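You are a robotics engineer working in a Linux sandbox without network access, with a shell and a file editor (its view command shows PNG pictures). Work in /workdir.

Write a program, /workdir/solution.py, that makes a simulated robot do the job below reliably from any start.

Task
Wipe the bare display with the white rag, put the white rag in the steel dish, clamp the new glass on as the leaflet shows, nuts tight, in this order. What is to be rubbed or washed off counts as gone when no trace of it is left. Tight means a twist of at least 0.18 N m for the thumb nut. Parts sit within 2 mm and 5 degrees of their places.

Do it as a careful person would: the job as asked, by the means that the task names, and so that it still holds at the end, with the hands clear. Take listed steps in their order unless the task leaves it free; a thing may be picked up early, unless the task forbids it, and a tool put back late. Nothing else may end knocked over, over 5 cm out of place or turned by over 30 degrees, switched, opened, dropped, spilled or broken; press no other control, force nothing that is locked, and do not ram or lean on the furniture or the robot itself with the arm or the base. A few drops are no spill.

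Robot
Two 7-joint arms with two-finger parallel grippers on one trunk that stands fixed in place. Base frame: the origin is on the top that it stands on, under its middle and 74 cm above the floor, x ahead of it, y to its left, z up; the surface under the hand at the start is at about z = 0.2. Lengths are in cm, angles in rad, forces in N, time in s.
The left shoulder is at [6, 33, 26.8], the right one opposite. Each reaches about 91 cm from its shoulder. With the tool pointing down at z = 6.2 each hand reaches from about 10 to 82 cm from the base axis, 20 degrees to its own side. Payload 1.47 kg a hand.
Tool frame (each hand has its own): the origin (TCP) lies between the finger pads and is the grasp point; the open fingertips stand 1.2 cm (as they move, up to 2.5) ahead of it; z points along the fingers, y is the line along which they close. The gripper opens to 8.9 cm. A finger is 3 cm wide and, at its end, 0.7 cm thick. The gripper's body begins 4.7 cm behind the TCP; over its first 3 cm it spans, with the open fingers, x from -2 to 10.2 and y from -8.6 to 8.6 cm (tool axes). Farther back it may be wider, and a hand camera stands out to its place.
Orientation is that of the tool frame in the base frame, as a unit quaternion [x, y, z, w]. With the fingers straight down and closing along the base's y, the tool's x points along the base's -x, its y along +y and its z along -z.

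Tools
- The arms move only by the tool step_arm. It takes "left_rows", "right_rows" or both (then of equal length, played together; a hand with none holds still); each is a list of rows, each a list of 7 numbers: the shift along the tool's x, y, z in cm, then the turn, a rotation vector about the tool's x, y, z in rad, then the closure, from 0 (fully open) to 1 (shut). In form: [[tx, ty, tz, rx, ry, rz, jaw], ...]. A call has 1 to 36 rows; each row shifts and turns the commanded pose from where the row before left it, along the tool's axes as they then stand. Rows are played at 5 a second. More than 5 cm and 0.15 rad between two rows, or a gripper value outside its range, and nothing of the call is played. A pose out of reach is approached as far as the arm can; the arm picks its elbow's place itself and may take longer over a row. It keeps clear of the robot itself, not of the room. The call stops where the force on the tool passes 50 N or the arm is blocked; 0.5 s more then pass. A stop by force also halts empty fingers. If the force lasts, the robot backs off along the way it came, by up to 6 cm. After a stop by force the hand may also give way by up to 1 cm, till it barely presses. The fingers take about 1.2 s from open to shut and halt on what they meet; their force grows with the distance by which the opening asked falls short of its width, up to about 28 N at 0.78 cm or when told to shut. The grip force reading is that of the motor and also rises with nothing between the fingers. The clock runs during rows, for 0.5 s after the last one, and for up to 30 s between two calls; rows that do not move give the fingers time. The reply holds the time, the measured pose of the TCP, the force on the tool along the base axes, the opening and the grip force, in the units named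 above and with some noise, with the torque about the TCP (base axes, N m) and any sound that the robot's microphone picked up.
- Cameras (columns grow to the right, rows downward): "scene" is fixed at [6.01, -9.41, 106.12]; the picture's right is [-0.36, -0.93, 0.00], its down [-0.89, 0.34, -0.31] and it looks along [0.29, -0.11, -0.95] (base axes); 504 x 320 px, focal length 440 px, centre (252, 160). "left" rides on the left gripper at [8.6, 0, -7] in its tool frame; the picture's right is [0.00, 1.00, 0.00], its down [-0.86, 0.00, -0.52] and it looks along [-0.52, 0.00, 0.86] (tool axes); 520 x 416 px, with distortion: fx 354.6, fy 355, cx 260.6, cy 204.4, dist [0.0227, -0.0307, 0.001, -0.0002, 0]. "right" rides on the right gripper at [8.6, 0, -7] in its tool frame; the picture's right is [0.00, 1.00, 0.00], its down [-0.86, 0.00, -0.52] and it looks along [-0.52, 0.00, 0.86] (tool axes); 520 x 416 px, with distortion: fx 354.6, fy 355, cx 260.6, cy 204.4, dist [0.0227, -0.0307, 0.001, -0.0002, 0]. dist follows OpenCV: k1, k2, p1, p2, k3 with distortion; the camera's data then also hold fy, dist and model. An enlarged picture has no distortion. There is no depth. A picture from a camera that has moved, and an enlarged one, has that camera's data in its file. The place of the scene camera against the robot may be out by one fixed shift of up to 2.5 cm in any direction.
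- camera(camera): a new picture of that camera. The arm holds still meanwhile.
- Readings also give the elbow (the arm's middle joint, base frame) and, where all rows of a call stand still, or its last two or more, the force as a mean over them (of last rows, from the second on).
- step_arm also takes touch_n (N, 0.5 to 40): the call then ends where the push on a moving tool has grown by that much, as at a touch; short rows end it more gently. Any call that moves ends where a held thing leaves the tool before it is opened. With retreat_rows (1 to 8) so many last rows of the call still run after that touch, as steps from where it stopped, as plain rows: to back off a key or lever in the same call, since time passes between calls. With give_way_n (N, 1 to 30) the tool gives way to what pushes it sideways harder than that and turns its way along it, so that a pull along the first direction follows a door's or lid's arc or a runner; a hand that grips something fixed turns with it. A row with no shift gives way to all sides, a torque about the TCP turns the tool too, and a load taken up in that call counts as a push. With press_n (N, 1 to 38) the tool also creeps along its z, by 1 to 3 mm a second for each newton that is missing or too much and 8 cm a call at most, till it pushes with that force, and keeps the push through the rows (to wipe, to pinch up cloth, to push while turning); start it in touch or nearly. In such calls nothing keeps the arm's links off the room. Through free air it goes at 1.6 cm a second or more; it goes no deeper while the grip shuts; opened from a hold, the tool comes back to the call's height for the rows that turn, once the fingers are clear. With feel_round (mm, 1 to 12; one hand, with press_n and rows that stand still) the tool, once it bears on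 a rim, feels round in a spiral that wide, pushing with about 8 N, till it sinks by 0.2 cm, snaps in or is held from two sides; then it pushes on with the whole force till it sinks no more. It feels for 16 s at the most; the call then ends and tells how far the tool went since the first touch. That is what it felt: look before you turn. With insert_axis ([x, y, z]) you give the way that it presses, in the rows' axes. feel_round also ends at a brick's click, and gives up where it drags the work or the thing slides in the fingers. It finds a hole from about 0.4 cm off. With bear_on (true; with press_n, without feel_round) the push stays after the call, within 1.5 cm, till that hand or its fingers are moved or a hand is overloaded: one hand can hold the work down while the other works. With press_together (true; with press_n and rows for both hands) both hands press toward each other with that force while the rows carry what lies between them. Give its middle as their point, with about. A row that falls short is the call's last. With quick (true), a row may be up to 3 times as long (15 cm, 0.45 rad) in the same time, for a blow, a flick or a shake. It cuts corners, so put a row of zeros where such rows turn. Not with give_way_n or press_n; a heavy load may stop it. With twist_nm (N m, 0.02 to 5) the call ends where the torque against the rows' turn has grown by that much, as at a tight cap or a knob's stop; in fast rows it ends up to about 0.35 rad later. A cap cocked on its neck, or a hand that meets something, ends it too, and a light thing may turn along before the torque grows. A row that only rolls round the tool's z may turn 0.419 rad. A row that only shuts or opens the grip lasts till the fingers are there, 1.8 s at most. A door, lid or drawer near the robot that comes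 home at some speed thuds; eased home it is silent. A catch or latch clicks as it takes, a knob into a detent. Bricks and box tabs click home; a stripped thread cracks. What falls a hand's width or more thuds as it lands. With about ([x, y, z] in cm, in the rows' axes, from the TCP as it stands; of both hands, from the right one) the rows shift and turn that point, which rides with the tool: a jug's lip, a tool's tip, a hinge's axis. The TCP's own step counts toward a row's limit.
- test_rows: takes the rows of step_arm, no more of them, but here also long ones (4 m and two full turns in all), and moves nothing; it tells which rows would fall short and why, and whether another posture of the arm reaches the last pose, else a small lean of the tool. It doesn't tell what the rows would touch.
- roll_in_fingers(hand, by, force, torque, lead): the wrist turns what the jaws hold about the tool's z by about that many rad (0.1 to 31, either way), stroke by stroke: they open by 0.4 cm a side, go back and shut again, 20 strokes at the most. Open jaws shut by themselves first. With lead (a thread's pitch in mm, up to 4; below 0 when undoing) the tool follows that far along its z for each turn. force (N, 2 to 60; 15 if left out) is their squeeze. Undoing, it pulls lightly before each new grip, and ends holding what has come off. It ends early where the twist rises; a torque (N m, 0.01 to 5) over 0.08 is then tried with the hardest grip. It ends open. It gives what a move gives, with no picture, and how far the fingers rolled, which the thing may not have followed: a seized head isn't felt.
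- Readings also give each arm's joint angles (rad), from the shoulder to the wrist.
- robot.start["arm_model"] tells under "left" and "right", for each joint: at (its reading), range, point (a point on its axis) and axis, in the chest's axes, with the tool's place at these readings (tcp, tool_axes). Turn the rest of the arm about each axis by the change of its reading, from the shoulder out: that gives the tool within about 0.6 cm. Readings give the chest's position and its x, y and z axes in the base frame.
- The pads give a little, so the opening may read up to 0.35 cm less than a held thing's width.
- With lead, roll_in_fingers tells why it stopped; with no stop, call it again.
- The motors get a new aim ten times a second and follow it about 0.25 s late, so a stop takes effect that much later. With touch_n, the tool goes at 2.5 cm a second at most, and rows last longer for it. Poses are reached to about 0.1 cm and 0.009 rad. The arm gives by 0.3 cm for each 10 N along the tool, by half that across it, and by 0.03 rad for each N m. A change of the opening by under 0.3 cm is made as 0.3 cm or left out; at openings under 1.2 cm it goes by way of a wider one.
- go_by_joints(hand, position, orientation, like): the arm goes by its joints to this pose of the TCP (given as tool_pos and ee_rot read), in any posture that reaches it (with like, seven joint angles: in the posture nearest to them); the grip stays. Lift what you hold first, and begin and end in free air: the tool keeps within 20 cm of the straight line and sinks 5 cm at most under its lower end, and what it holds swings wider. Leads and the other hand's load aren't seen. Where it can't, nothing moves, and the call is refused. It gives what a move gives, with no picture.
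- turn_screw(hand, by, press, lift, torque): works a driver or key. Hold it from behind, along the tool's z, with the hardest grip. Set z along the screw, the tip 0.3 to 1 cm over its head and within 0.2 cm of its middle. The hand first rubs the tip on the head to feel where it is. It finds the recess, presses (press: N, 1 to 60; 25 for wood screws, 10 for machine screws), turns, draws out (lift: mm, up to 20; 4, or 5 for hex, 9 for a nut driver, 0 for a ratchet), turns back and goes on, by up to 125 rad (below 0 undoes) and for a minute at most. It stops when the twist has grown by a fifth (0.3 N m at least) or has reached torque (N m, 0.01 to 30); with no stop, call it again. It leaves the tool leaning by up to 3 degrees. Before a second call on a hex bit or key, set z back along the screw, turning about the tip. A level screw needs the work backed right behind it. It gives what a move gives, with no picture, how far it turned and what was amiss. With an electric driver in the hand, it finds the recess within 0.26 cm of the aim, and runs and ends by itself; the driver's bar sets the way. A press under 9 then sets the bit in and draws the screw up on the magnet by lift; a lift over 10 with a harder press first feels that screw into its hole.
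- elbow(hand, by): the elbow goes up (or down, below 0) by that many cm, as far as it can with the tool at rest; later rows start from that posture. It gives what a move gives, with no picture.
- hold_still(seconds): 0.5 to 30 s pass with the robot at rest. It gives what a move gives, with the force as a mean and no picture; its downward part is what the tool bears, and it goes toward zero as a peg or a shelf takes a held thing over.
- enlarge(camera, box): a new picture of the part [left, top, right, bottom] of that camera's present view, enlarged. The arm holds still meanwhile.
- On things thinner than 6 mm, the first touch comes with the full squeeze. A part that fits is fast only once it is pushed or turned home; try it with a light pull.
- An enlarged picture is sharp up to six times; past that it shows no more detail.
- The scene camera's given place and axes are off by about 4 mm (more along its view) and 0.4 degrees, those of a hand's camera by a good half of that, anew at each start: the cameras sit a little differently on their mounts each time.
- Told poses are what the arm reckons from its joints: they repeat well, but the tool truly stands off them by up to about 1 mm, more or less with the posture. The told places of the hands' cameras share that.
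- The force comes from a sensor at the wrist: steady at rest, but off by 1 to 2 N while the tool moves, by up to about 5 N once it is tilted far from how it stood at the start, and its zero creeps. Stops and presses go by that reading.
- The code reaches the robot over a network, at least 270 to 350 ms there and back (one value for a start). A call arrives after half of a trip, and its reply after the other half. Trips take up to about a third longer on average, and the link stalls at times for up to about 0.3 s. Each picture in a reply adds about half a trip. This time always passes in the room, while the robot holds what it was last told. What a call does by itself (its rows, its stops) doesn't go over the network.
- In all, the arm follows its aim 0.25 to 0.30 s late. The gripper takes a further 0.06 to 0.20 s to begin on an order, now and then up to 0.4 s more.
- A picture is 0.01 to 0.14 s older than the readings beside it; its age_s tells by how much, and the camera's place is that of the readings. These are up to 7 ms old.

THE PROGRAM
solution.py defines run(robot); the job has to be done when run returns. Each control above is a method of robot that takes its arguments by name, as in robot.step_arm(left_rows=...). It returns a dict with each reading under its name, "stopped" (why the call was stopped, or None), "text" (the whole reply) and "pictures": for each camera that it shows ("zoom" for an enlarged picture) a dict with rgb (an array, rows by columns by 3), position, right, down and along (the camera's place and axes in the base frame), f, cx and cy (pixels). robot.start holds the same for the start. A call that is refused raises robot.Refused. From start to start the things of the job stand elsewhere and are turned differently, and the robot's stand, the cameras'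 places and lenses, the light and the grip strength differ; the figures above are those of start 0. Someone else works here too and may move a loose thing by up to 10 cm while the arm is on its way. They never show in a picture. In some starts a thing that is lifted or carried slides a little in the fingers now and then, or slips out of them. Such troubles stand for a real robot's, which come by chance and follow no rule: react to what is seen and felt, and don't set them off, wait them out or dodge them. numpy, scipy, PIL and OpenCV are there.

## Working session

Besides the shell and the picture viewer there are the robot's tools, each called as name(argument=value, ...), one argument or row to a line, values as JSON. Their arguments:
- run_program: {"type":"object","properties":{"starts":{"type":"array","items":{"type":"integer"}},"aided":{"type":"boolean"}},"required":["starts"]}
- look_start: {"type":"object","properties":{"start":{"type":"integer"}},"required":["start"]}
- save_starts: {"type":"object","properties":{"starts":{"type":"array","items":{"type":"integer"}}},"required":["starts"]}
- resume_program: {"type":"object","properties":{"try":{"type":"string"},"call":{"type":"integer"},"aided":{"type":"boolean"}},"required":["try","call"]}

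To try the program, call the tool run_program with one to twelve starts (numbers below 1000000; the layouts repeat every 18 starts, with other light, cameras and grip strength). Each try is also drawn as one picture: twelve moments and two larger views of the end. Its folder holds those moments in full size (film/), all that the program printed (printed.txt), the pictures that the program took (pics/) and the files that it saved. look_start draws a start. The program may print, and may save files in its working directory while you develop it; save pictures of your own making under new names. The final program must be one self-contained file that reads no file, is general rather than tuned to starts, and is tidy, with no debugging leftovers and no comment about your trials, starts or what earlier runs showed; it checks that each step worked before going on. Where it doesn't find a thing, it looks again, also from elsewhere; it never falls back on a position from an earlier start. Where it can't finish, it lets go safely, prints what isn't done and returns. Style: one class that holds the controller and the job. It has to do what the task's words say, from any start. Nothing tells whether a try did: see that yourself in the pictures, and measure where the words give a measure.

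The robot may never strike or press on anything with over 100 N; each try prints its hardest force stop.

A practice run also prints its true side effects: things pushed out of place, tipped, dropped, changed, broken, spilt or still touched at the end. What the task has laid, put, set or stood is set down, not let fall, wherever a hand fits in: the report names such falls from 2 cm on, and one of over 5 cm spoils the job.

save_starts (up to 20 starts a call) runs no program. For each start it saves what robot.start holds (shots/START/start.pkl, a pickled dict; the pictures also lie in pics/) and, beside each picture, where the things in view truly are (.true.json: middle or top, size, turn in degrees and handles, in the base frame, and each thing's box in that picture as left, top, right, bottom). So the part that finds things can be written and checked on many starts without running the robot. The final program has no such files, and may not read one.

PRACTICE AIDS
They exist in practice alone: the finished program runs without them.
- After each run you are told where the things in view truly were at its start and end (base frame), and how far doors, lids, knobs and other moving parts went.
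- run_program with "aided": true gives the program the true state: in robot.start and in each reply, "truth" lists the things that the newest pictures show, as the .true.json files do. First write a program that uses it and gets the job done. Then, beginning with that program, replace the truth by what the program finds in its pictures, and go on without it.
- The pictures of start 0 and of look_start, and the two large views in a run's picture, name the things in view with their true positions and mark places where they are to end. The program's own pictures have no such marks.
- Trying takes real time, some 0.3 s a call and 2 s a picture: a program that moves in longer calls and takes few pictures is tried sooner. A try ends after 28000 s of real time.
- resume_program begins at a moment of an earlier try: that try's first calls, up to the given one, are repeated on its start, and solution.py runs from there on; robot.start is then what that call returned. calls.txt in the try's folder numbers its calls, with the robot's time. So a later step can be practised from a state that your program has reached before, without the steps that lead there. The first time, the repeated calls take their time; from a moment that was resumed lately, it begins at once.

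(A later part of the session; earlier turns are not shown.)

```bash
cd /workdir; cat src/b_sight.py; cat src/f_handle.py
```

```text
# ---------------------------------------------------------------------- pictures


def ramp(value, low, high):
    return np.clip((value - low) / (high - low), 0, 1)


def sample(image, pixels):
    """The image's values at these pixels; 0 outside."""
    flat = np.asarray(pixels, np.float32)
    if flat.ndim != 3:
        flat = flat.reshape(-1, 1, 2)
    values = np.concatenate([cv2.remap(image, flat[first:first + 30000], None, cv2.INTER_LINEAR)
                             for first in range(0, len(flat), 30000)])
    return values.reshape(np.shape(pixels)[:-1] + image.shape[2:])


def tints(rgb):
    """log(red / green), log(blue / green) and log(green) of each pixel."""
    red, green, blue = np.log(cv2.GaussianBlur(rgb, (0, 0), 0.8) + 4).transpose(2, 0, 1)
    return red - green, blue - green, green


def colour_cast(rgb):
    """The camera's tint, judged by the mat; None if too little of the mat shows."""
    red, blue, green = tints(rgb)
    mat = (red < -0.4) & (blue > 0) & (blue < 0.42) & (green > 3.5)
    return np.array([np.median(red[mat]), np.median(blue[mat])]) - MAT_TINT if mat.mean() > 0.15 else None


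def colour_maps(view):
    """For each colour by which things are told apart, how much each pixel has of it (0 to 1)."""
    red, blue, green = tints(view.rgb)
    red, blue = red - np.float32(view.cast[0]), blue - np.float32(view.cast[1])
    small = cv2.resize(np.where(view.free > 0, green, np.median(green)), None, fx=0.25, fy=0.25)
    ground = cv2.medianBlur((small * 40).astype(np.uint8), 41).astype(np.float32) / 40
    light = green - cv2.resize(ground, green.shape[::-1])
    span = int(np.clip(2.5 * view.focal[0] / view.camera[2, 3], 15, 70)) | 1
    shade = green - cv2.resize(cv2.morphologyEx(small, cv2.MORPH_CLOSE, np.ones((span, span))), green.shape[::-1])
    grey = ramp(np.hypot(red, blue), 0.5, 0.25)
    azure = ramp(blue + 0.27 * red, 0.08, 0.2)
    return {"red": ramp(red, 0.35, 0.7) * ramp(blue, -0.85, -0.6),
            "brass": ramp(blue, -0.35, -0.6) * ramp(red, 0.7, 0.55),
            "orange": ramp(red, 0.3, 0.55) * ramp(blue, -0.5, -0.75),
            "blue": azure * ramp(light, -1.6, -1.2),
            "mat": ramp(red, -0.3, -0.55) * (1 - azure),
            "grey": grey * ramp(light, -0.9, -0.5),
            "cloth": grey * ramp(red - blue, 0.04, 0.11) * ramp(light, -0.9, -0.5),
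            "white": grey * ramp(light, 0.0, 0.3),
            "dark": grey * ramp(shade, -0.35, -0.75),
            "black": ramp(shade, -0.8, -1.5)}


def hide(view, points):
    """Take what a solid with these corners covers out of the view."""
    ahead = apply(inverse(view.camera), points)[:, 2] > 1.0
    if ahead.sum() > 2:
        pixels = np.clip(project(view, np.asarray(points)[ahead]), -5000, 5000)
        cv2.fillConvexPoly(view.free, cv2.convexHull(pixels.astype(np.int32)), 0.0)


def from_above(views, colour, z, window, cell):
    """A colour's map on the level z, merged from the views. What none of them shows is filled in."""
    x, y = np.meshgrid(np.arange(window[0], window[2], cell), np.arange(window[1], window[3], cell))
    points = np.stack([x, y, np.full_like(x, z)], -1)
    total, weights = np.zeros(x.shape, np.float32), np.zeros(x.shape, np.float32)
    for view in views:
        pixels = project(view, points)
        distance = np.linalg.norm(points - view.camera[:3, 3], axis=-1)
        weight = (sample(view.free, pixels) > 0.99) * (40 / distance).astype(np.float32) ** 8
        total += weight * sample(view.colours[colour], pixels)
        weights += weight
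    nearest = distance_transform_edt(weights == 0, return_distances=False, return_indices=True)
    return (total / np.maximum(weights, 1e-6))[tuple(nearest)]


def stencil(polygons, heading, cell):
    """A filter that gives the mean just inside a shape less the mean just outside it."""
    half = int((max(np.linalg.norm(corners, axis=1).max() for corners in polygons) + 1) / cell)
    fine = np.zeros((4 * (2 * half + 1),) * 2, np.uint8)
    turn = level(0, 0, 0, heading)[:2, :2]
    cv2.fillPoly(fine, [np.round(((corners @ turn.T / cell + half) * 4 + 1.5) * 8).astype(np.int32)
                        for corners in polygons], 1, shift=3)
    bands = []
    for region, start, end in ((fine, 0.04, 0.7), (1 - fine, 0.15, 0.7)):
        depth = cv2.distanceTransform(region, cv2.DIST_L2, 3) * cell / 4
        band = cv2.resize(((depth > start) & (depth < end)).astype(np.float32), None, fx=0.25, fy=0.25,
                          interpolation=cv2.INTER_AREA)
        bands.append(band / band.sum())
    return bands[0] - bands[1]


def matches(views, patches, z, headings, window, cell, most):
    """The level poses at which coloured shapes match the views best, as (score, pose)."""
    maps = [from_above(views, colour, z, window, cell) for colour, _ in patches]
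    best, turns = np.full(maps[0].shape, -1.0, np.float32), np.zeros(maps[0].shape)
    for heading in headings:
        score = sum(cv2.filter2D(value, -1, stencil(polygons, heading, cell), borderType=cv2.BORDER_REPLICATE)
                    for value, (_, polygons) in zip(maps, patches)) / len(patches)
        turns[score > best] = heading
        best = np.maximum(best, score)
    found = []
    for _ in range(most):
        row, column = np.unravel_index(best.argmax(), best.shape)
        found.append((float(best[row, column]),
                      level(window[0] + column * cell, window[1] + row * cell, z, turns[row, column])))
        cv2.circle(best, (int(column), int(row)), int(1.8 / cell), -1.0, -1)
    return found


def visible_edges(view, faces, pose):
    """The points of a thing's edges that the camera sees, their pixels, and the way into the thing from there.

    Where a side shows, its far edge is the outline and its near edge a crease, which is fainter.
    """
    eye = apply(inverse(pose), view.camera[:3, 3])
    face, other = faces if eye[2] > (faces[0].z + faces[1].z) / 2 else faces[::-1]
    points, normals, wall = face.points.copy(), face.normals, face.z - other.z
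    lean = ((eye - points) * normals).sum(1) / np.linalg.norm(eye - points, axis=1)
    side = lean * abs(wall) * pixels_per_cm(view, pose) * face.rim
    crease = side > 2.5
    points[(side > 0) & ~crease, 2] -= wall
    points, normals = np.r_[points, points[crease] - (0, 0, wall)], np.r_[normals, normals[crease]]
    pixels = project(view, apply(pose, points))
    along = project(view, apply(pose, points + np.cross((0, 0, np.copysign(0.01, wall)), normals))) - pixels
    return Record(points=points, pixels=pixels, crease=np.r_[crease | face.faint, np.zeros(crease.sum(), bool)],
                  across=along[:, ::-1] * (1, -1) / np.linalg.norm(along, axis=1, keepdims=True))


def pixels_per_cm(view, pose):
    return view.focal[0] / max(apply(inverse(view.camera), pose[:3, 3])[2], 3.0)


def best_of(views, kind, pose, moves, blur):
    """Of the pose's variants, the one whose edges lie on the most edges of the pictures."""
    poses, merits = pose @ np.array(moves), 0
    for view in views:
        edges = visible_edges(view, kind.faces, pose)
        sigma = max(1.0, blur * pixels_per_cm(view, pose))
        smooth = cv2.GaussianBlur(view.rgb, (0, 0), sigma)
        scale = sigma * 2.5 / (smooth.mean(2, keepdims=True) + 15) * view.free[..., None]
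        right, down = (cv2.Sobel(smooth, -1, dx, 1 - dx, scale=1 / 8) * scale for dx in (1, 0))
        pixels = project(view, edges.points @ poses[:, :3, :3].transpose(0, 2, 1) + poses[:, None, :3, 3])
        step = sample(right, pixels) * edges.across[:, :1] + sample(down, pixels) * edges.across[:, 1:]
        step = np.linalg.norm(step, axis=-1)
        merits += step / (step + 0.4) @ np.where(edges.crease, 0.5, 1.0)
    return poses[merits.argmax()]


def find_edges(view, kind, pose, reach):
    """Look across each model edge for the picture's edge, up to reach cm away."""
    edges = visible_edges(view, kind.faces, pose)
    pixels, across = edges.pixels, edges.across
    reach = max(1.5, reach * pixels_per_cm(view, pose))
    offsets = np.arange(-np.ceil(reach) - 2, np.ceil(reach) + 2.1, 0.5)
    lines = pixels[:, None] + offsets[None, :, None] * across[:, None]
    aside = across[:, None, ::-1] * (1, -1)
    profile = sum(sample(view.smooth, lines + shift * aside) for shift in (-1.5, 0, 1.5)) / 3
    step = np.linalg.norm((profile[:, 4:] - profile[:, :-4]) @ kind.channels, axis=-1)
    step /= profile.mean((1, 2))[:, None] + 15
    offsets = offsets[2:-2]
    peak = (step[:, 1:-1] >= step[:, :-2]) & (step[:, 1:-1] > step[:, 2:])
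    merit = peak * np.sqrt(step[:, 1:-1]) * np.exp(-(offsets[1:-1] / reach) ** 2)
    rows, at = np.arange(len(pixels)), merit.argmax(1) + 1
    before, top, after = (step[rows, at + shift] for shift in (-1, 0, 1))
    edges.offset = offsets[at] + 0.25 * (before - after) / np.minimum(before - 2 * top + after, -1e-6)
    edges.found = pixels + edges.offset[:, None] * across
    edges.seen = sample(view.free, lines).min(1) > 0.99
    edges.weight = edges.seen * (merit.max(1) > 0) * ramp(top, 0.04, 0.25) * np.where(edges.crease, 0.4, 1.0)
    return edges


def misfit(view, pose, edges, camera=None):
    return ((project(view, apply(pose, edges.points), camera) - edges.found) * edges.across).sum(1)


def adjust(errors, weights, values, spread, slack):
    """Robust least squares for values that are expected within spread of zero."""
    for _ in range(3):
        error = errors(values)
        slopes = np.transpose([(errors(values + 1e-4 * unit) - error) / 1e-4 for unit in np.eye(len(values))])
        weight = weights / (1 + (error / slack) ** 2) ** 2 / slack ** 2 / 4
        values = values - np.linalg.solve(slopes.T * weight @ slopes + np.diag(spread ** -2.0),
                                          slopes.T @ (weight * error) + values / spread ** 2)
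    return values


def fit(views, kind, guess, spread, start=None):
    """Refine a thing's pose on the views' edges. spread: how far off the guess may be (x, y, z, turns).

    Returns the pose, the share of its edges in view and the share of those that the pictures bear out.
    """
    def pose_of(values):
        return guess @ frame(values[:3], values[3:])

    offset = np.eye(4) if start is None else inverse(guess) @ start
    values, scale = np.r_[offset[:3, 3], turn_of(offset)], pixels_per_cm(views[0], guess)
    for reach in (0.25, 0.15, 0.08, 0.05):
        edges = [find_edges(view, kind, pose_of(values), reach) for view in views]
        values = adjust(lambda v: np.concatenate([misfit(view, pose_of(v), e) for view, e in zip(views, edges)]),
                        np.concatenate([e.weight for e in edges]), values, np.array(spread),
                        max(0.7, 0.5 * reach * scale))
    edges = [find_edges(view, kind, pose_of(values), 0.05) for view in views]
    seen = np.concatenate([e.seen[~e.crease] for e in edges])
    borne = np.concatenate([((e.weight > 0.2) & (np.abs(e.offset) < max(1.0, 0.05 * scale)))[~e.crease]
                            for e in edges])
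    return Record(kind=kind, pose=pose_of(values), seen=seen.mean(), support=borne.sum() / max(seen.sum(), 1))


def mat_in(views):
    """The corners of the mat, the largest blue patch on the bench."""
    cell = 0.25
    count, labels = cv2.connectedComponents((from_above(views, "mat", MAT, BENCH, cell) > 0.5).astype(np.uint8))
    if count < 2:
        raise RuntimeError("the mat was not found")
    mat = labels == 1 + np.bincount(labels.ravel())[1:].argmax()
    near, right, far, left = (cell * np.percentile(side[side.any(1)].argmax(1), 20)
                              for side in (mat, mat.T, mat[:, ::-1], mat.T[:, ::-1]))
    x0, y0, x1, y1 = np.add(BENCH, (near, right, -far, -left)) - cell / 2
    return np.array([(x0, y0), (x1, y0), (x1, y1), (x0, y1)])


def rags_in(views, window, z):
    """Patches of cloth of the rag's size, folded or spread."""
    cloth = from_above(views, "cloth", z + 1.3, window, 0.2)
    mask = cv2.morphologyEx((cloth > 0.6).astype(np.uint8), cv2.MORPH_OPEN, np.ones((7, 7)))
    found = []
    for outline in cv2.findContours(mask, cv2.RETR_EXTERNAL, cv2.CHAIN_APPROX_NONE)[0]:
        middle, sides, degrees = cv2.minAreaRect(outline)
        area, (width, length) = cv2.contourArea(outline) * 0.2 ** 2, np.sort(sides) * 0.2
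        if 6 < area < 75 and length < 13:
            pose = level(*(np.array(middle) * 0.2 + window[:2]), z, np.radians(degrees + 90 * (sides[1] < sides[0])))
            rim = apply(pose, np.c_[slab(width, length, 0.6), np.full(20, 1.3)])
            found.append(Record(kind=SPREAD_RAG if area > 28 else RAG, pose=pose, support=area / width / length / 3,
                                score=cloth[cv2.fillPoly(0 * mask, [outline], 1) > 0].mean(),
                                seen=max(sample(view.free, project(view, rim)).mean() for view in views)))
    return [patch for patch in found if patch.seen > 0.7]


def sightings(views, kind, near=None, reach=None, most=1, any_turn=True):
    """The likeliest places of a kind of thing, anywhere on the bench or within reach of a pose."""
    window, cell, z = BENCH, 0.2, kind.rests
    if near is not None:
        half = reach + np.hypot(*kind.size[:2]) / 2 + 1
        window, z = (*(near[:2, 3] - half), *(near[:2, 3] + half)), near[2, 3]
        cell = float(np.clip(half / 90, 0.06, 0.2))
    if kind.soft:
        return rags_in(views, window, z)
    step = 0.5 / max(kind.size)
    if not kind.period:
        headings = [0.0]
    else:
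        headings = np.arange(0, kind.period, step) if any_turn else heading_of(near) + np.arange(-3, 4) * step
    found = []
    for score, pose in matches(views, kind.patches, z + kind.size[2], headings, window, cell, most):
        pose = at_height(pose, z)
        view = min(views, key=lambda v: 100 * (1 - find_edges(v, kind, pose, 0.1).seen.mean())
                   + np.linalg.norm(v.camera[:3, 3] - pose[:3, 3]))
        seen = fit([view], kind, pose, (0.3, 0.3, 0.15, 0.02, 0.02, 0.1))
        if score > 0.5 and seen.support < 0.6:
            seen = max(seen, refound(view, kind, pose), key=lambda either: either.support)
        seen.score = score
        found.append(seen)
    return found


def refound(view, kind, last):
    """A thing's pose by its edges alone, close to where it last was; for when glare hides its colour."""
    shifts = np.arange(-0.72, 0.73, 0.12)
    turns = (-0.03, 0, 0.03) if kind.period else (0,)
    moves = [level(x, y, 0, turn) for x in shifts for y in shifts for turn in turns]
    return fit([view], kind, best_of([view], kind, last, moves, 0.08), (0.3, 0.3, 0.15, 0.02, 0.02, 0.05))


def contrast(views, kind, pose):
    """How much more of its colours a thing shows just inside its edges than just outside."""
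    steps, on_edge = [], kind.edgewise is not None and tilt_of(pose) > 1.0
    patches = [(kind.edgewise[0], kind.patches[0][1][:1])] if on_edge else kind.patches
    for view, (colour, polygons) in itertools.product(views, patches):
        edges = visible_edges(view, make_faces(polygons[0], kind.size[2], kind.wall, polygons[1:]), pose)
        inside, outside = (sample(view.colours[colour], edges.pixels + depth * pixels_per_cm(view, pose) * edges.across)
                           for depth in (0.18, -0.35))
        steps.append((inside - outside)[~edges.crease].mean())
    return float(np.mean(steps)) - 0.2 * on_edge


def rough_poses(views, kind, near, taken):
    """Level poses at several heights about a place that match the views best, away from places that are taken."""
    half = 9 + np.hypot(*kind.size[:2]) / 2
    window, cell = (*(near[:2, 3] - half), *(near[:2, 3] + half)), min(0.2, kind.size[1] / 16)
    headings = np.arange(0, kind.period, 0.7 / kind.size[0]) if kind.period else [0.0]

    def best(patches):
        found = [(score, at_height(pose, z)) for z in LEVELS
                 for score, pose in matches(views, patches, z + kind.size[2], headings, window, cell, 1 + len(taken))
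                 if score > 0.2 and all(apart(pose, other) > 2.5 for other in taken)]
        return [pose for _, pose in sorted(found, key=lambda match: 0.02 * apart(match[1], near) - match[0])]

    return best(kind.patches)[:4] + (best([kind.edgewise])[:2] if kind.edgewise else [])


def tumbled(views, kind, guess):
    """Sightings from a rough pose: one that is level, and some that may be aslant or toppled, which count for less."""
    chance, starts = np.random.default_rng(0), [(guess, 0.001, 0.0)]
    spread = np.array([0.4, 0.4, 0.5, 0.16, min(0.16, 1.2 / kind.size[0]), 0.06])
    for fall in ((0, 0, 0), *kind.falls):
        pose = guess @ kind.middle @ frame(turn=fall) @ inverse(kind.middle)
        for scale in (1.0, 1.0, 0.8, 0.6, 0.45, 0.3, 0.2, 0.12):
            moves = [frame(step[:3], step[3:]) for step in chance.normal(size=(400, 6)) * scale * spread]
            pose = best_of(views, kind, pose, [np.eye(4), *moves], (0.03 + 0.22 * scale) * min(1.0, kind.size[1] / 5))
        starts.append((pose, 0.05, 0.05))
    for start, play, doubt in starts:
        start = max((start, start @ level(0, 0, 0, np.pi)), key=lambda either: contrast(views, kind, either))
        seen = fit(views, kind, start, (0.3, 0.3, 0.3, play, play, 0.05))
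        seen.score = contrast(views, kind, seen.pose) - doubt
        if seen.pose[2, 2] > -0.5 or (np.pi, 0, 0) in kind.falls:
            yield seen


def face_of(views, pose):
    """The brightness of the display's face, 20 cells a cm. The darkest view counts, which removes glare."""
    x, y = np.meshgrid(np.arange(-5.2, 5.6, 0.05), np.arange(-2.5, 2.5, 0.05))
    faces = []
    for view in views:
        seen = fit([view], DISPLAY, pose, (0.1, 0.1, 0.1, 0.02, 0.02, 0.02))
        pixels = project(view, apply(seen.pose, np.stack([x, y, 0 * x + DISPLAY.size[2]], -1)))
        faces.append(np.where(sample(view.free, pixels) > 0.99, sample(view.rgb.mean(2), pixels), 255))
    return np.min([cv2.GaussianBlur(face.astype(np.float32), (0, 0), 3) for face in faces], 0)


def smear_left(before, after):
    """How much of the smear's mottled pattern still shows on the face where it shows most (0 to 1)."""
    plain = cv2.erode(((before < 90) & (after < 45)).astype(np.float32), np.ones((17, 17)))

    def mean(values, reach):
        return cv2.GaussianBlur(plain * values, (0, 0), reach)

    old, new = (face - mean(face, 4) / (mean(1, 4) + 1e-6) for face in (before, after))
    shared, whole, fresh = mean(old * new, 12), mean(old * old, 12), mean(new * new, 12)
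    return float((np.maximum(shared, 0) ** 3 / (whole + 0.3 * whole.mean() + 0.01) ** 2 / (fresh + 0.01)).max())


def held_pose(view, kind, expected):
    """How a thing sits between the fingers, which have some play and in which it may have slid or tipped.

    The further an account strays from what is expected, the better the picture has to bear it out.
    """
    about = frame((*apply(inverse(expected), view.tool[:3, 3])[:2], kind.size[2] / 2))
    rolls = (0,) if kind.period else (-0.24, 0, 0.24)
    pitches = np.arange(-8, 9) * min(0.05, 0.3 / kind.size[0])
    tips = np.array([about @ frame(turn=(roll, pitch, 0)) @ inverse(about) for pitch in pitches for roll in rolls])
    shifts = itertools.product(np.arange(-1, 1.01, 0.1), np.arange(-0.3, 0.31, 0.15), (-0.4, -0.2, 0, 0.2))
    aside = best_of([view], kind, expected, [frame((0, y, 0)) for y in np.arange(-0.35, 0.36, 0.05)], 0.05)
    moved = best_of([view], kind, expected, np.concatenate([frame(shift) @ tips for shift in shifts]), 0.06)
    spread = (0.5, 0.25, 0.15, 0.02 if kind.period else 0.1, 0.1, 0.02)
    accounts = [(fit([view], kind, guess, spread, start), doubt)
                for guess, start, doubt in ((expected, aside, 0.0), (expected, moved, 0.03), (moved, None, 0.2))]
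    return max(accounts, key=lambda account: account[0].support - account[1])[0]


def calibrate(views, bed):
    """From views of the jig's bed from opposite sides: where it lies and how the camera sits on the hand."""
    def unpack(values):
        return bed @ level(values[0], values[1], 0, values[2]), frame(values[3:6], values[6:])

    def errors(values):
        pose, mount = unpack(values)
        return np.concatenate([misfit(view, pose, e, mounted(view, mount)) for view, e in zip(views, edges)])

    values, spread = np.zeros(9), np.array([1.0, 1.0, 0.1, 0.3, 0.3, 0.3, 0.006, 0.006, 0.006])
    edges = [find_edges(view, BED, sightings([view], BED, bed, 2.0, any_turn=False)[0].pose, 0.05) for view in views]
    for slack in (20.0, 6.0, 2.0, 0.7):
        values = adjust(errors, np.concatenate([e.weight for e in edges]), values, spread, slack)
        for view in views:
            view.camera = mounted(view, unpack(values)[1])
        edges = [find_edges(view, BED, unpack(values)[0], min(0.4, slack / 10)) for view in views]
    agree = np.abs(errors(values))[np.concatenate([e.seen for e in edges])] < 1.5
    return *unpack(values), agree.mean()

    # ------------------------------------------------------------------ handling

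    def fetch(self, thing, goals):
        """Get a thing into a hand that can take it to one of the goals; returns that arm."""
        for _ in range(10):
            arm = next(((hand, self.style(hand)) for hand in HANDS if self.load[hand] is thing), None)
            if arm is not None:
                if self.best_goal(arm, thing, goals)[1] > 0:
                    return arm
                self.put_aside(arm, goals)
            if thing.upset:
                self.search(thing)
            plan = self.plan_righting(thing) if self.toppled(thing) else self.plan_fetch(thing, goals)
            hemmed_in = plan is None or (plan.merit < -2 and thing.failed)
            pull = self.plan_pull(thing) if hemmed_in and not thing.kind.soft else None
            if pull is not None:
                self.pull_clear(thing, pull)
            elif plan is None:
                thing.upset, thing.failed = True, []
                raise RuntimeError(f"the {thing.kind.name} is out of reach")
            elif self.toppled(thing):
                self.set_upright(thing, plan)
            else:
                self.pick_up(thing, plan, goals)
        raise RuntimeError(f"the {thing.kind.name} could not be taken up")

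    def pick_up(self, thing, plan, goals):
        """Carry out a plan to take a thing, unless a look from above shows that it has been moved."""
        hand = plan.arm[0]
        self.approach(plan)
        if self.still_there(thing, self.look(hand)):
            self.approach(plan)
            self.take(thing, plan)
            if not thing.kind.soft:
                self.check_hold(hand)
            if plan.relay:
                self.put_aside(plan.arm, goals)
        else:
            thing.failed, thing.misses = [], 0

    def set_upright(self, thing, plan):
        """Take a toppled thing, swing it by up to nearly a quarter turn and set it down."""
        self.approach(plan)
        self.take(thing, plan)
        thing.upset = True
        self.go(plan.arm, at_height(plan.goal @ inverse(thing.in_hand), HOVER))
        self.set_down(plan.arm[0])

    def pull_clear(self, thing, plan):
        """Draw a thing that the fingers cannot get at toward the open."""
        hand, thing.upset, thing.failed = plan.arm[0], True, []
        self.approach(plan)
        if self.lower(hand, plan.pose[2, 3] + 1.5, step=0.5) or not self.lower(hand, plan.pose[2, 3] - 1.0, force=2.5):
            raise RuntimeError(f"the fingertips did not meet the top of the {thing.kind.name}")
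        rows = self.rows(hand, self.aim[hand], plan.shift @ self.aim[hand], 0.4)
        self.call("step_arm", **{hand + "_rows": rows}, press_n=3)
        self.aim[hand], thing.pose = self.tool(hand), plan.shift @ thing.pose
        self.rise(hand)

    def approach(self, plan):
        """Hover over a planned grasp with the fingers open for it."""
        hand = plan.arm[0]
        if self.opening[hand] != plan.opening:
            self.rise(hand)
            self.grip(hand, plan.opening)
        self.go(plan.arm, at_height(plan.pose, HOVER))

    def take(self, thing, plan):
        """Grip a thing that lies under the hand and lift it."""
        hand, kind = plan.arm[0], thing.kind
        base = self.lying(thing)
        pose = base @ plan.grasp
        swing = fingertip(kind.held) - fingertip(plan.opening)
        self.slide(hand, at_height(pose, HOVER - 0.5))
        touched = (self.lower(hand, pose[2, 3] + kind.size[2] + 0.8, step=0.5)
                   or self.lower(hand, pose[2, 3] - plan.feel * (swing + 0.5)))
        if touched or self.tool(hand)[2, 3] > pose[2, 3] + 0.3:
            highest = pose[2, 3] + plan.spare + (1.0 if kind.soft else 0.15)
            pose = lifted(self.aim[hand], swing - 0.05)
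            if pose[2, 3] > highest:
                thing.failed.append(plan.grasp)
                thing.upset = True
                raise RuntimeError(f"the fingers met something at the {kind.name}")
        if touched or plan.feel:
            self.slide(hand, pose)
        width = self.grip(hand, kind.held - kind.squeeze)
        thinner, thicker = (0.6, 2.0) if kind.soft else (0.4, 0.3)
        if not kind.held - thinner < width < kind.held + thicker:
            thing.failed.append(plan.grasp)
            thing.upset, thing.misses = True, thing.misses + (width < kind.held)
            self.grip(hand, plan.opening)
            raise RuntimeError(f"the fingers did not close on the {kind.name}")
        thing.in_hand, thing.examined, self.load[hand] = plan.in_hand, False, thing
        thing.failed, thing.misses = [], 0
        thing.origin = base if thing.origin is None else thing.origin
        self.rise(hand)

    def check_hold(self, hand):
        """See how the load sits in the fingers; returns its pose. One that hangs askew is a mishap."""
        thing, view = self.load[hand], self.look(hand)
        seen = held_pose(view, thing.kind.squeezed or thing.kind, view.tool @ thing.in_hand)
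        if seen.support < 0.45:
            raise RuntimeError(f"the {thing.kind.name} does not sit well in the fingers")
        upright = view.tool @ inverse(flat(view.tool) @ frame(turn=(np.pi, 0, 0)))
        lean = tilt_of(inverse(view.tool) @ seen.pose)
        if lean < min(0.04, 0.25 / thing.kind.size[0]):
            seen.pose = frame(seen.pose[:3, 3], turn_of(upright @ flat(seen.pose)))
        thing.in_hand = inverse(view.tool) @ seen.pose
        if lean > 0.1:
            raise RuntimeError(f"the {thing.kind.name} hangs askew in the fingers")
        return seen.pose

    def release(self, hand, opening=None):
        """Open the fingers, note where the load stays, and draw the hand up."""
        thing, self.load[hand] = self.load[hand], None
        thing.pose = flat(self.tool(hand) @ thing.in_hand)
        self.grip(hand, min(opening or thing.kind.size[1] + 1.0, FULL_OPENING))
        self.rise(hand)

    def set_down(self, hand):
        """Lower the load till it is borne, and let go."""
        thing = self.load[hand]
        ground = self.aim[hand][2, 3] - (self.aim[hand] @ thing.in_hand)[2, 3]
        if not self.lower(hand, ground + 3.0, step=0.4):
            self.lower(hand, min(ground, fingertip(self.width(hand))) - 0.4)
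        self.release(hand)
        thing.pose = at_height(thing.pose, max(MAT, thing.pose[2, 3] - (0.0 if thing.pose[2, 3] > 1.0 else 1.0)))

    def put_aside(self, arm, goals=None):
        """Set the load down out of the way; if goals are given, where it can be taken to one of them."""
        hand, thing = arm[0], self.load[arm[0]]
        flip = frame(turn=(np.pi, 0, 0))
        upright = Record(kind=thing.kind, in_hand=flip @ flat(flip @ thing.in_hand))
        for spot in self.spots_for(thing, self.jig["right"] @ level(0, -6, 0) if goals else self.tool(hand), goals):
            poses = self.turned(thing.kind, spot)
            best, room = self.best_goal(arm, upright, poses)
            if room > 0.5 and self.travel(arm, at_height(poses[best] @ inverse(upright.in_hand), HOVER)):
                break
        self.set_down(hand)

    def insert(self, arm, goal):
        """Lower the load into its place on the jig, feeling for the way in if it bears on a rim."""
        hand, thing = arm[0], self.load[arm[0]]
        kind = thing.kind

        def seated():
            return (self.tool(hand) @ thing.in_hand)[2, 3] < kind.home

        self.go(arm, at_height(goal @ inverse(thing.in_hand), HOVER))
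        above = at_height(goal, kind.entry + 0.5)
        for _ in range(3):
            self.slide(hand, above @ inverse(thing.in_hand), step=0.5, touch_n=5)
            for _ in range(3):
                pose = self.check_hold(hand)
                self.slide(hand, above @ inverse(pose) @ self.aim[hand], step=0.5, touch_n=5)
                if np.linalg.norm(pose[:3, 3] - above[:3, 3]) < 0.5:
                    break
            self.lower(hand, self.aim[hand][2, 3] - (above[2, 3] - kind.seat) - 0.5)
            if not seated():
                still = self.rows(hand, self.aim[hand], self.aim[hand], 1.0) * 3
                self.call("step_arm", **{hand + "_rows": still}, press_n=8, feel_round=3)
                self.aim[hand] = self.tool(hand)
            if seated():
                return
            self.slide(hand, lifted(self.aim[hand], above[2, 3] - (self.tool(hand) @ thing.in_hand)[2, 3]))
        raise RuntimeError(f"the {kind.name} does not go into its place")

    def sits_at(self, thing, hand, goal):
        """Whether a picture from where the hand is shows the thing in its place."""
        kind = thing.kind
        seen = fit([self.look(hand)], kind, goal, (0.3, 0.3, 0.2, 0.03, 0.03, 0.03))
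        off = inverse(goal) @ seen.pose
        if seen.support < 0.5:
            return False
        thing.pose = seen.pose
        return np.hypot(*off[:2, 3]) < 0.25 and abs(off[2, 3]) < 0.35 and tilt_of(off) * kind.size[0] < 0.45
```

```bash
cd /workdir; cat src/a_head.py src/b_geom.py src/b_parts.py
```

```text
"""Wipe a phone display, put the rag away and clamp a new cover glass onto the display.

Lengths are in cm and angles in rad. Poses are 4 x 4 matrices in the base frame. A part's own
frame lies in the middle of its underside, x along its length. The jig's frame lies in the
middle of its red bed, x toward the fixed black guide.
"""
import itertools
import re
from types import SimpleNamespace as Record

import cv2
import numpy as np
from scipy.ndimage import distance_transform_edt
from scipy.spatial.transform import Rotation

HANDS = ("left", "right")

# The robot. An arm is "upright" (wrist nearer to the shoulder than the tool, long reach) or
# "folded" (wrist beyond the tool), which lets it work close to its own column.
ARMS = (("right", "folded"), ("left", "upright"), ("right", "upright"))
FULL_OPENING = 8.89
COLUMN_RADIUS = 7.5
# How much thicker a finger is at a height over its tip, and points on the hand's body in the tool's frame.
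FINGER_BACK = ((0, 0), (0.2, 0.7), (0.4, 1.4), (0.65, 2.1), (0.9, 3), (2, 4.5), (3.4, 7))
HAND_BODY = ([(x, y, -4.7) for x in (4, 6, 8, 10.2) for y in (-2, 0, 2)] + [(-2, y, -4.7) for y in range(-8, 9, 2)]
             + [(-4, y, z) for y in (-3, 0, 3) for z in range(-20, -7, 2)])
RIGHTING = Record(start=0.15, swing=1.37)   # a toppled thing is taken with this slant and turned by this much at most
HOVER = 9.8             # height of the TCP at which fingers and load pass over the studs
WALL_FROM_JIG = 62.0    # free room to the right of the jig
STOCK = Record(from_jig=26.0, height=10.0)  # the back of the bench, which the wrist stays over or in front of
NEAREST_BOUNDS = (49.0, -76.0)              # x of the stock and y of the wall until the jig has been seen
PARKING = {ARMS[0]: (14.0, -57.0, 11.0), ARMS[1]: (28.0, 48.0, 22.0), ARMS[2]: (28.0, -56.0, 30.0)}

# The bench.
MAT = 0.2                           # height of the blue mat over the table
MAT_TINT = np.array([-0.70, 0.19])  # its log(red / green) and log(blue / green) in white light
BENCH = (0.0, -86.0, 66.0, 44.0)    # the part of the table that is searched: x, y to x, y
LOOKOUTS = ((34.0, 0.0, 32.0), (34.0, 23.0, 32.0), (35.0, -46.0, 32.0), (35.0, -22.0, 32.0))
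MORE_LOOKOUTS = ((30.0, -62.0, 26.0), (44.0, -58.0, 28.0), (22.0, -8.0, 24.0), (42.0, 8.0, 28.0))
LEVELS = np.arange(MAT, 5.1, 0.8)   # heights at which a thing is sought once it has fallen or been moved
LEAFLET = Record(width=42.0, height=26.7, slope=np.radians(63))

# The jig.
JIG_TOP = 1.4
JIG_MARK = np.array([(x, y, 0.0) for x in (4.2, 4.6, 5.0) for y in (3.8, 4.1, 4.4)])  # its orange triangle
GUIDE_ALONG = 6.515
STUD = Record(along=9.6, tip=5.7, pitch_mm=1.0)
TIGHT_NUT = Record(seat=4.2, torque=0.27, enough=0.23)    # enough: where the fingers slip before the full torque


def wrap(angle):
    return (angle + np.pi) % (2 * np.pi) - np.pi


def frame(position=(0, 0, 0), turn=(0, 0, 0)):
    """The pose with this position and rotation vector."""
    pose = np.eye(4)
    pose[:3, :3] = cv2.Rodrigues(np.array(turn, float))[0]
    pose[:3, 3] = position
    return pose


def level(x, y, z, heading=0.0):
    """The pose of something that lies flat."""
    return frame((x, y, z), (0, 0, heading))


def pointing_down(x, y, z, heading):
    """A tool pose with the fingers down and the hand's camera on the side of heading."""
    return level(x, y, z, heading) @ frame(turn=(np.pi, 0, 0))


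def lifted(pose, by):
    return frame((0, 0, by)) @ pose


def at_height(pose, z):
    return lifted(pose, z - pose[2, 3])


def heading_of(pose):
    return float(np.arctan2(pose[1, 0], pose[0, 0]))


def flat(pose):
    return level(*pose[:3, 3], heading_of(pose))


def tilt_of(pose):
    return float(np.arccos(min(1.0, abs(pose[2, 2]))))


def turn_of(pose):
    return Rotation.from_matrix(pose[:3, :3]).as_rotvec()


def inverse(pose):
    return np.linalg.inv(pose)


def apply(pose, points):
    return np.asarray(points, float) @ pose[:3, :3].T + pose[:3, 3]


def apart(a, b):
    """The level distance between two poses."""
    return float(np.hypot(*(a[:2, 3] - b[:2, 3])))


def distance_to(outline, points):
    """How far level points lie outside an outline; below zero within it."""
    corners = np.reshape(outline, (-1, 2))
    sides = np.roll(corners, -1, 0) - corners
    ways = points[..., None, :] - corners
    share = np.clip((ways * sides).sum(-1) / np.maximum((sides ** 2).sum(-1), 1e-9), 0, 1)
    distance = np.linalg.norm(ways - share[..., None] * sides, axis=-1).min(-1)
    crosses = (ways[..., 1] < 0) != (ways[..., 1] < sides[:, 1])
    ahead = (ways[..., 0] * sides[:, 1] < ways[..., 1] * sides[:, 0]) == (sides[:, 1] > 0)
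    return np.where((crosses & ahead).sum(-1) % 2, -distance, distance)


def fingertip(opening):
    """How far the fingertips stand ahead of the TCP; they swing on links of 5.5 cm."""
    return np.sqrt(5.5 ** 2 - (3.5465 - (FULL_OPENING - opening) / 2) ** 2) - 3.004


def mounted(view, mount):
    """The camera's true pose, given how it sits off its told place on the tool."""
    return view.tool @ mount @ inverse(view.tool) @ view.told


def project(view, points, camera=None):
    """The pixels at which points of the base frame are seen."""
    seen = apply(inverse(view.camera if camera is None else camera), points)
    depth = np.maximum(seen[..., 2], 0.1)
    x, y = seen[..., 0] / depth, seen[..., 1] / depth
    k1, k2, p1, p2, k3 = view.lens
    r = np.minimum(x * x + y * y, 1.2)
    scale = 1 + r * (k1 + r * (k2 + r * k3))
    bent = [x * scale + 2 * p1 * x * y + p2 * (r + 2 * x * x), y * scale + p1 * (r + 2 * y * y) + 2 * p2 * x * y]
    return np.stack(bent, -1) * view.focal + view.centre


# ---------------------------------------------------------------------- the parts


def slab(length, width, radius=0.0, x=0.0):
    """The corners of a rounded rectangle, anticlockwise."""
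    corners = []
    for quarter, (sx, sy) in enumerate(((1, 1), (-1, 1), (-1, -1), (1, -1))):
        for angle in (quarter + np.linspace(0, 1, 5 if radius else 1)) * np.pi / 2:
            corners.append((x + sx * (length / 2 - radius) + radius * np.cos(angle),
                            sy * (width / 2 - radius) + radius * np.sin(angle)))
    return np.array(corners)


def disc(diameter, x=0.0, y=0.0, sides=32):
    angles = np.arange(sides) * 2 * np.pi / sides
    return np.c_[np.cos(angles), np.sin(angles)] * diameter / 2 / np.cos(np.pi / sides) + (x, y)


def bore(diameter, x=0.0, y=0.0):
    return disc(diameter, x, y, 16)[::-1]


def edge_points(polygons, z):
    """Points on polygons at height z, each with the direction that leads out of its polygon."""
    points, normals = [], []
    for corners in polygons:
        for start, side in zip(corners, np.roll(corners, -1, 0) - corners):
            length = np.linalg.norm(side)
            count = int(np.ceil(length / 0.4))
            points += [(*(start + side * (step + 0.5) / count), z) for step in range(count)]
            normals += [(side[1] / length, -side[0] / length, 0.0)] * count
    return np.reshape(points, (-1, 3)), np.reshape(normals, (-1, 3))


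def make_faces(outline, height, wall, marks=(), collar=()):
    """A thing's edges on its top and on its underside, where a collar may stand out."""
    faces = []
    for rim, end, faint in ((height, height, ()), (height - wall, 0.0, collar)):
        parts = [edge_points([outline], rim), edge_points(marks, end), edge_points(faint, end)]
        part = np.repeat(range(3), [len(points) for points, _ in parts])
        points, normals = (np.concatenate(column) for column in zip(*parts))
        faces.append(Record(points=points, normals=normals, rim=part == 0, faint=part == 2, z=rim))
    return faces


def make_kind(name, colour, outline, height, marks=(), wall=None, collar=(), **more):
    """What is known of one kind of thing.

    To see it: marks, further edges on its faces; wall, how far down its sides reach; patches, the colours
    and shapes by which it is found; channels, the mixes of red, green and blue that show its edges;
    period, the turn after which it looks the same (0 if it is round); rests, the height at which it lies;
    falls, the turns in which it can come to rest after a fall; sure, the merit from which a sighting counts;
    borne, the share of its edges that must show after a fall; edgewise, the patch as which it shows when it
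    stands on edge; squeezed, its other shape in the fingers.
    To handle it: solids, what the fingers must keep clear of; held, its width between them; squeeze, how much
    further they are told to shut; bite, how far over its underside their tips stay; offsets, how far off its
    middle it may be taken, the best first; entry, the height at which it meets the jig; home, the height
    under which it has gone in; seat, the height at which it ends.
    """
    size, wall = (*np.ptp(outline, axis=0), height), height if wall is None else wall
    kind = Record(name=name, size=size, wall=wall, faces=make_faces(outline, height, wall, marks, collar),
                  middle=frame((0, 0, height - wall / 2)), patches=[(colour, [outline, *marks])],
                  channels=np.eye(3), period=np.pi, rests=MAT, falls=(), sure=1.4, borne=0.72, edgewise=None,
                  squeezed=None, soft=False, solids=[(outline, height)], held=size[1], squeeze=0.6,
                  offsets=(0.0, 1.3, -1.3, 2.6, -2.6))
    vars(kind).update(more)
    return kind


PHONE = slab(12.4, 5.7, 0.6)
TAB = slab(0.6, 3.04, x=-5.77)
FORK = np.array([(-1.62, -3.4), (1.62, -3.4), (1.62, -2.88), (0.26, -2.88),
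                 (0.26, 2.88), (1.62, 2.88), (1.62, 3.4), (-1.62, 3.4)])
ON_RIM = [(x, y, 0) for x, y in disc(np.pi, sides=8) * np.cos(np.pi / 8)]

BED = make_kind("jig", "red", slab(11.2, 4.6), 0.4, wall=0.0, rests=JIG_TOP, channels=np.array([[1.0], [-1], [0]]))
RAG, SPREAD_RAG = (make_kind("rag", "cloth", disc(width), height, period=0, bite=bite, soft=True, sure=1.1,
                             held=0.95, squeeze=0.95, offsets=offsets)
                   for width, height, bite, offsets in ((5.4, 2.2, 0.6, (0.0,)), (4.2, 1.0, 0.03, (0.0, 1.2, -1.2))))
DISH = make_kind("dish", "grey", slab(12.5, 10.0, 1.3), 2.2, sure=1.1, borne=0.45,
                 solids=[(slab(12.5, 10.0), 0.4)] + [(slab(12.5, 0.8) + (0, y), 2.2) for y in (-4.6, 4.6)]
                 + [(slab(0.8, 10.0, x=x), 2.2) for x in (-5.85, 5.85)])
GUIDE = make_kind("end guide", "blue", FORK, 1.2, [bore(0.55, -0.69, y) for y in (-2, 2)], period=2 * np.pi,
                  falls=[(0, np.pi / 2, 0), (0, -np.pi / 2, 0)], sure=1.2, bite=0.3, offsets=(0.0,),
                  entry=2.6, home=1.8, seat=JIG_TOP)
DISPLAY = make_kind("display", "black", PHONE, 0.3, [TAB], patches=[("black", [PHONE]), ("orange", [TAB])],
                    period=2 * np.pi, rests=1.3, sure=1.05, bite=-0.18, entry=2.6, home=2.25, seat=1.8)
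GLASS = make_kind("glass", "white", PHONE, 0.2, [slab(10.4, 5.08)[::-1]], rests=1.3, bite=-0.27,
                  entry=2.6, home=2.47, seat=2.1)
PAD = make_kind("pad", "red", slab(12.2, 5.5, 0.6), 0.75, borne=0.6, bite=0.15, entry=2.6, home=2.44, seat=2.27,
                squeezed=make_kind("pad", "red", slab(12.2, 5.35, 0.6), 0.75))
PLATE = make_kind("pressure plate", "dark", slab(22.0, 5.0), 0.8, [bore(0.74, x) for x in (-STUD.along, STUD.along)],
                  squeeze=0.9, bite=0.15, offsets=(2.4, -2.4, 4.0, -4.0, 5.5, -5.5, 7.0, -7.0),
                  entry=STUD.tip, home=3.3, seat=2.9)
WASHER = make_kind("washer", "white", disc(2.0), 0.5, [bore(0.67)], period=0, falls=ON_RIM, sure=1.35, bite=0.0,
                   edgewise=("grey", [disc(1.4)]), offsets=(0.0, 0.7, -0.7), entry=STUD.tip, home=4.1, seat=3.7)
NUT = make_kind("nut", "brass", disc(2.74), 1.4, [bore(0.62)], wall=0.9, collar=[disc(1.4, sides=16)], period=0,
                falls=[(np.pi, 0, 0), *ON_RIM], sure=1.1, borne=0.3, held=2.7, bite=0.3, offsets=(0.0, 0.7, -0.7),
                entry=STUD.tip, home=5.2, seat=4.8)
```

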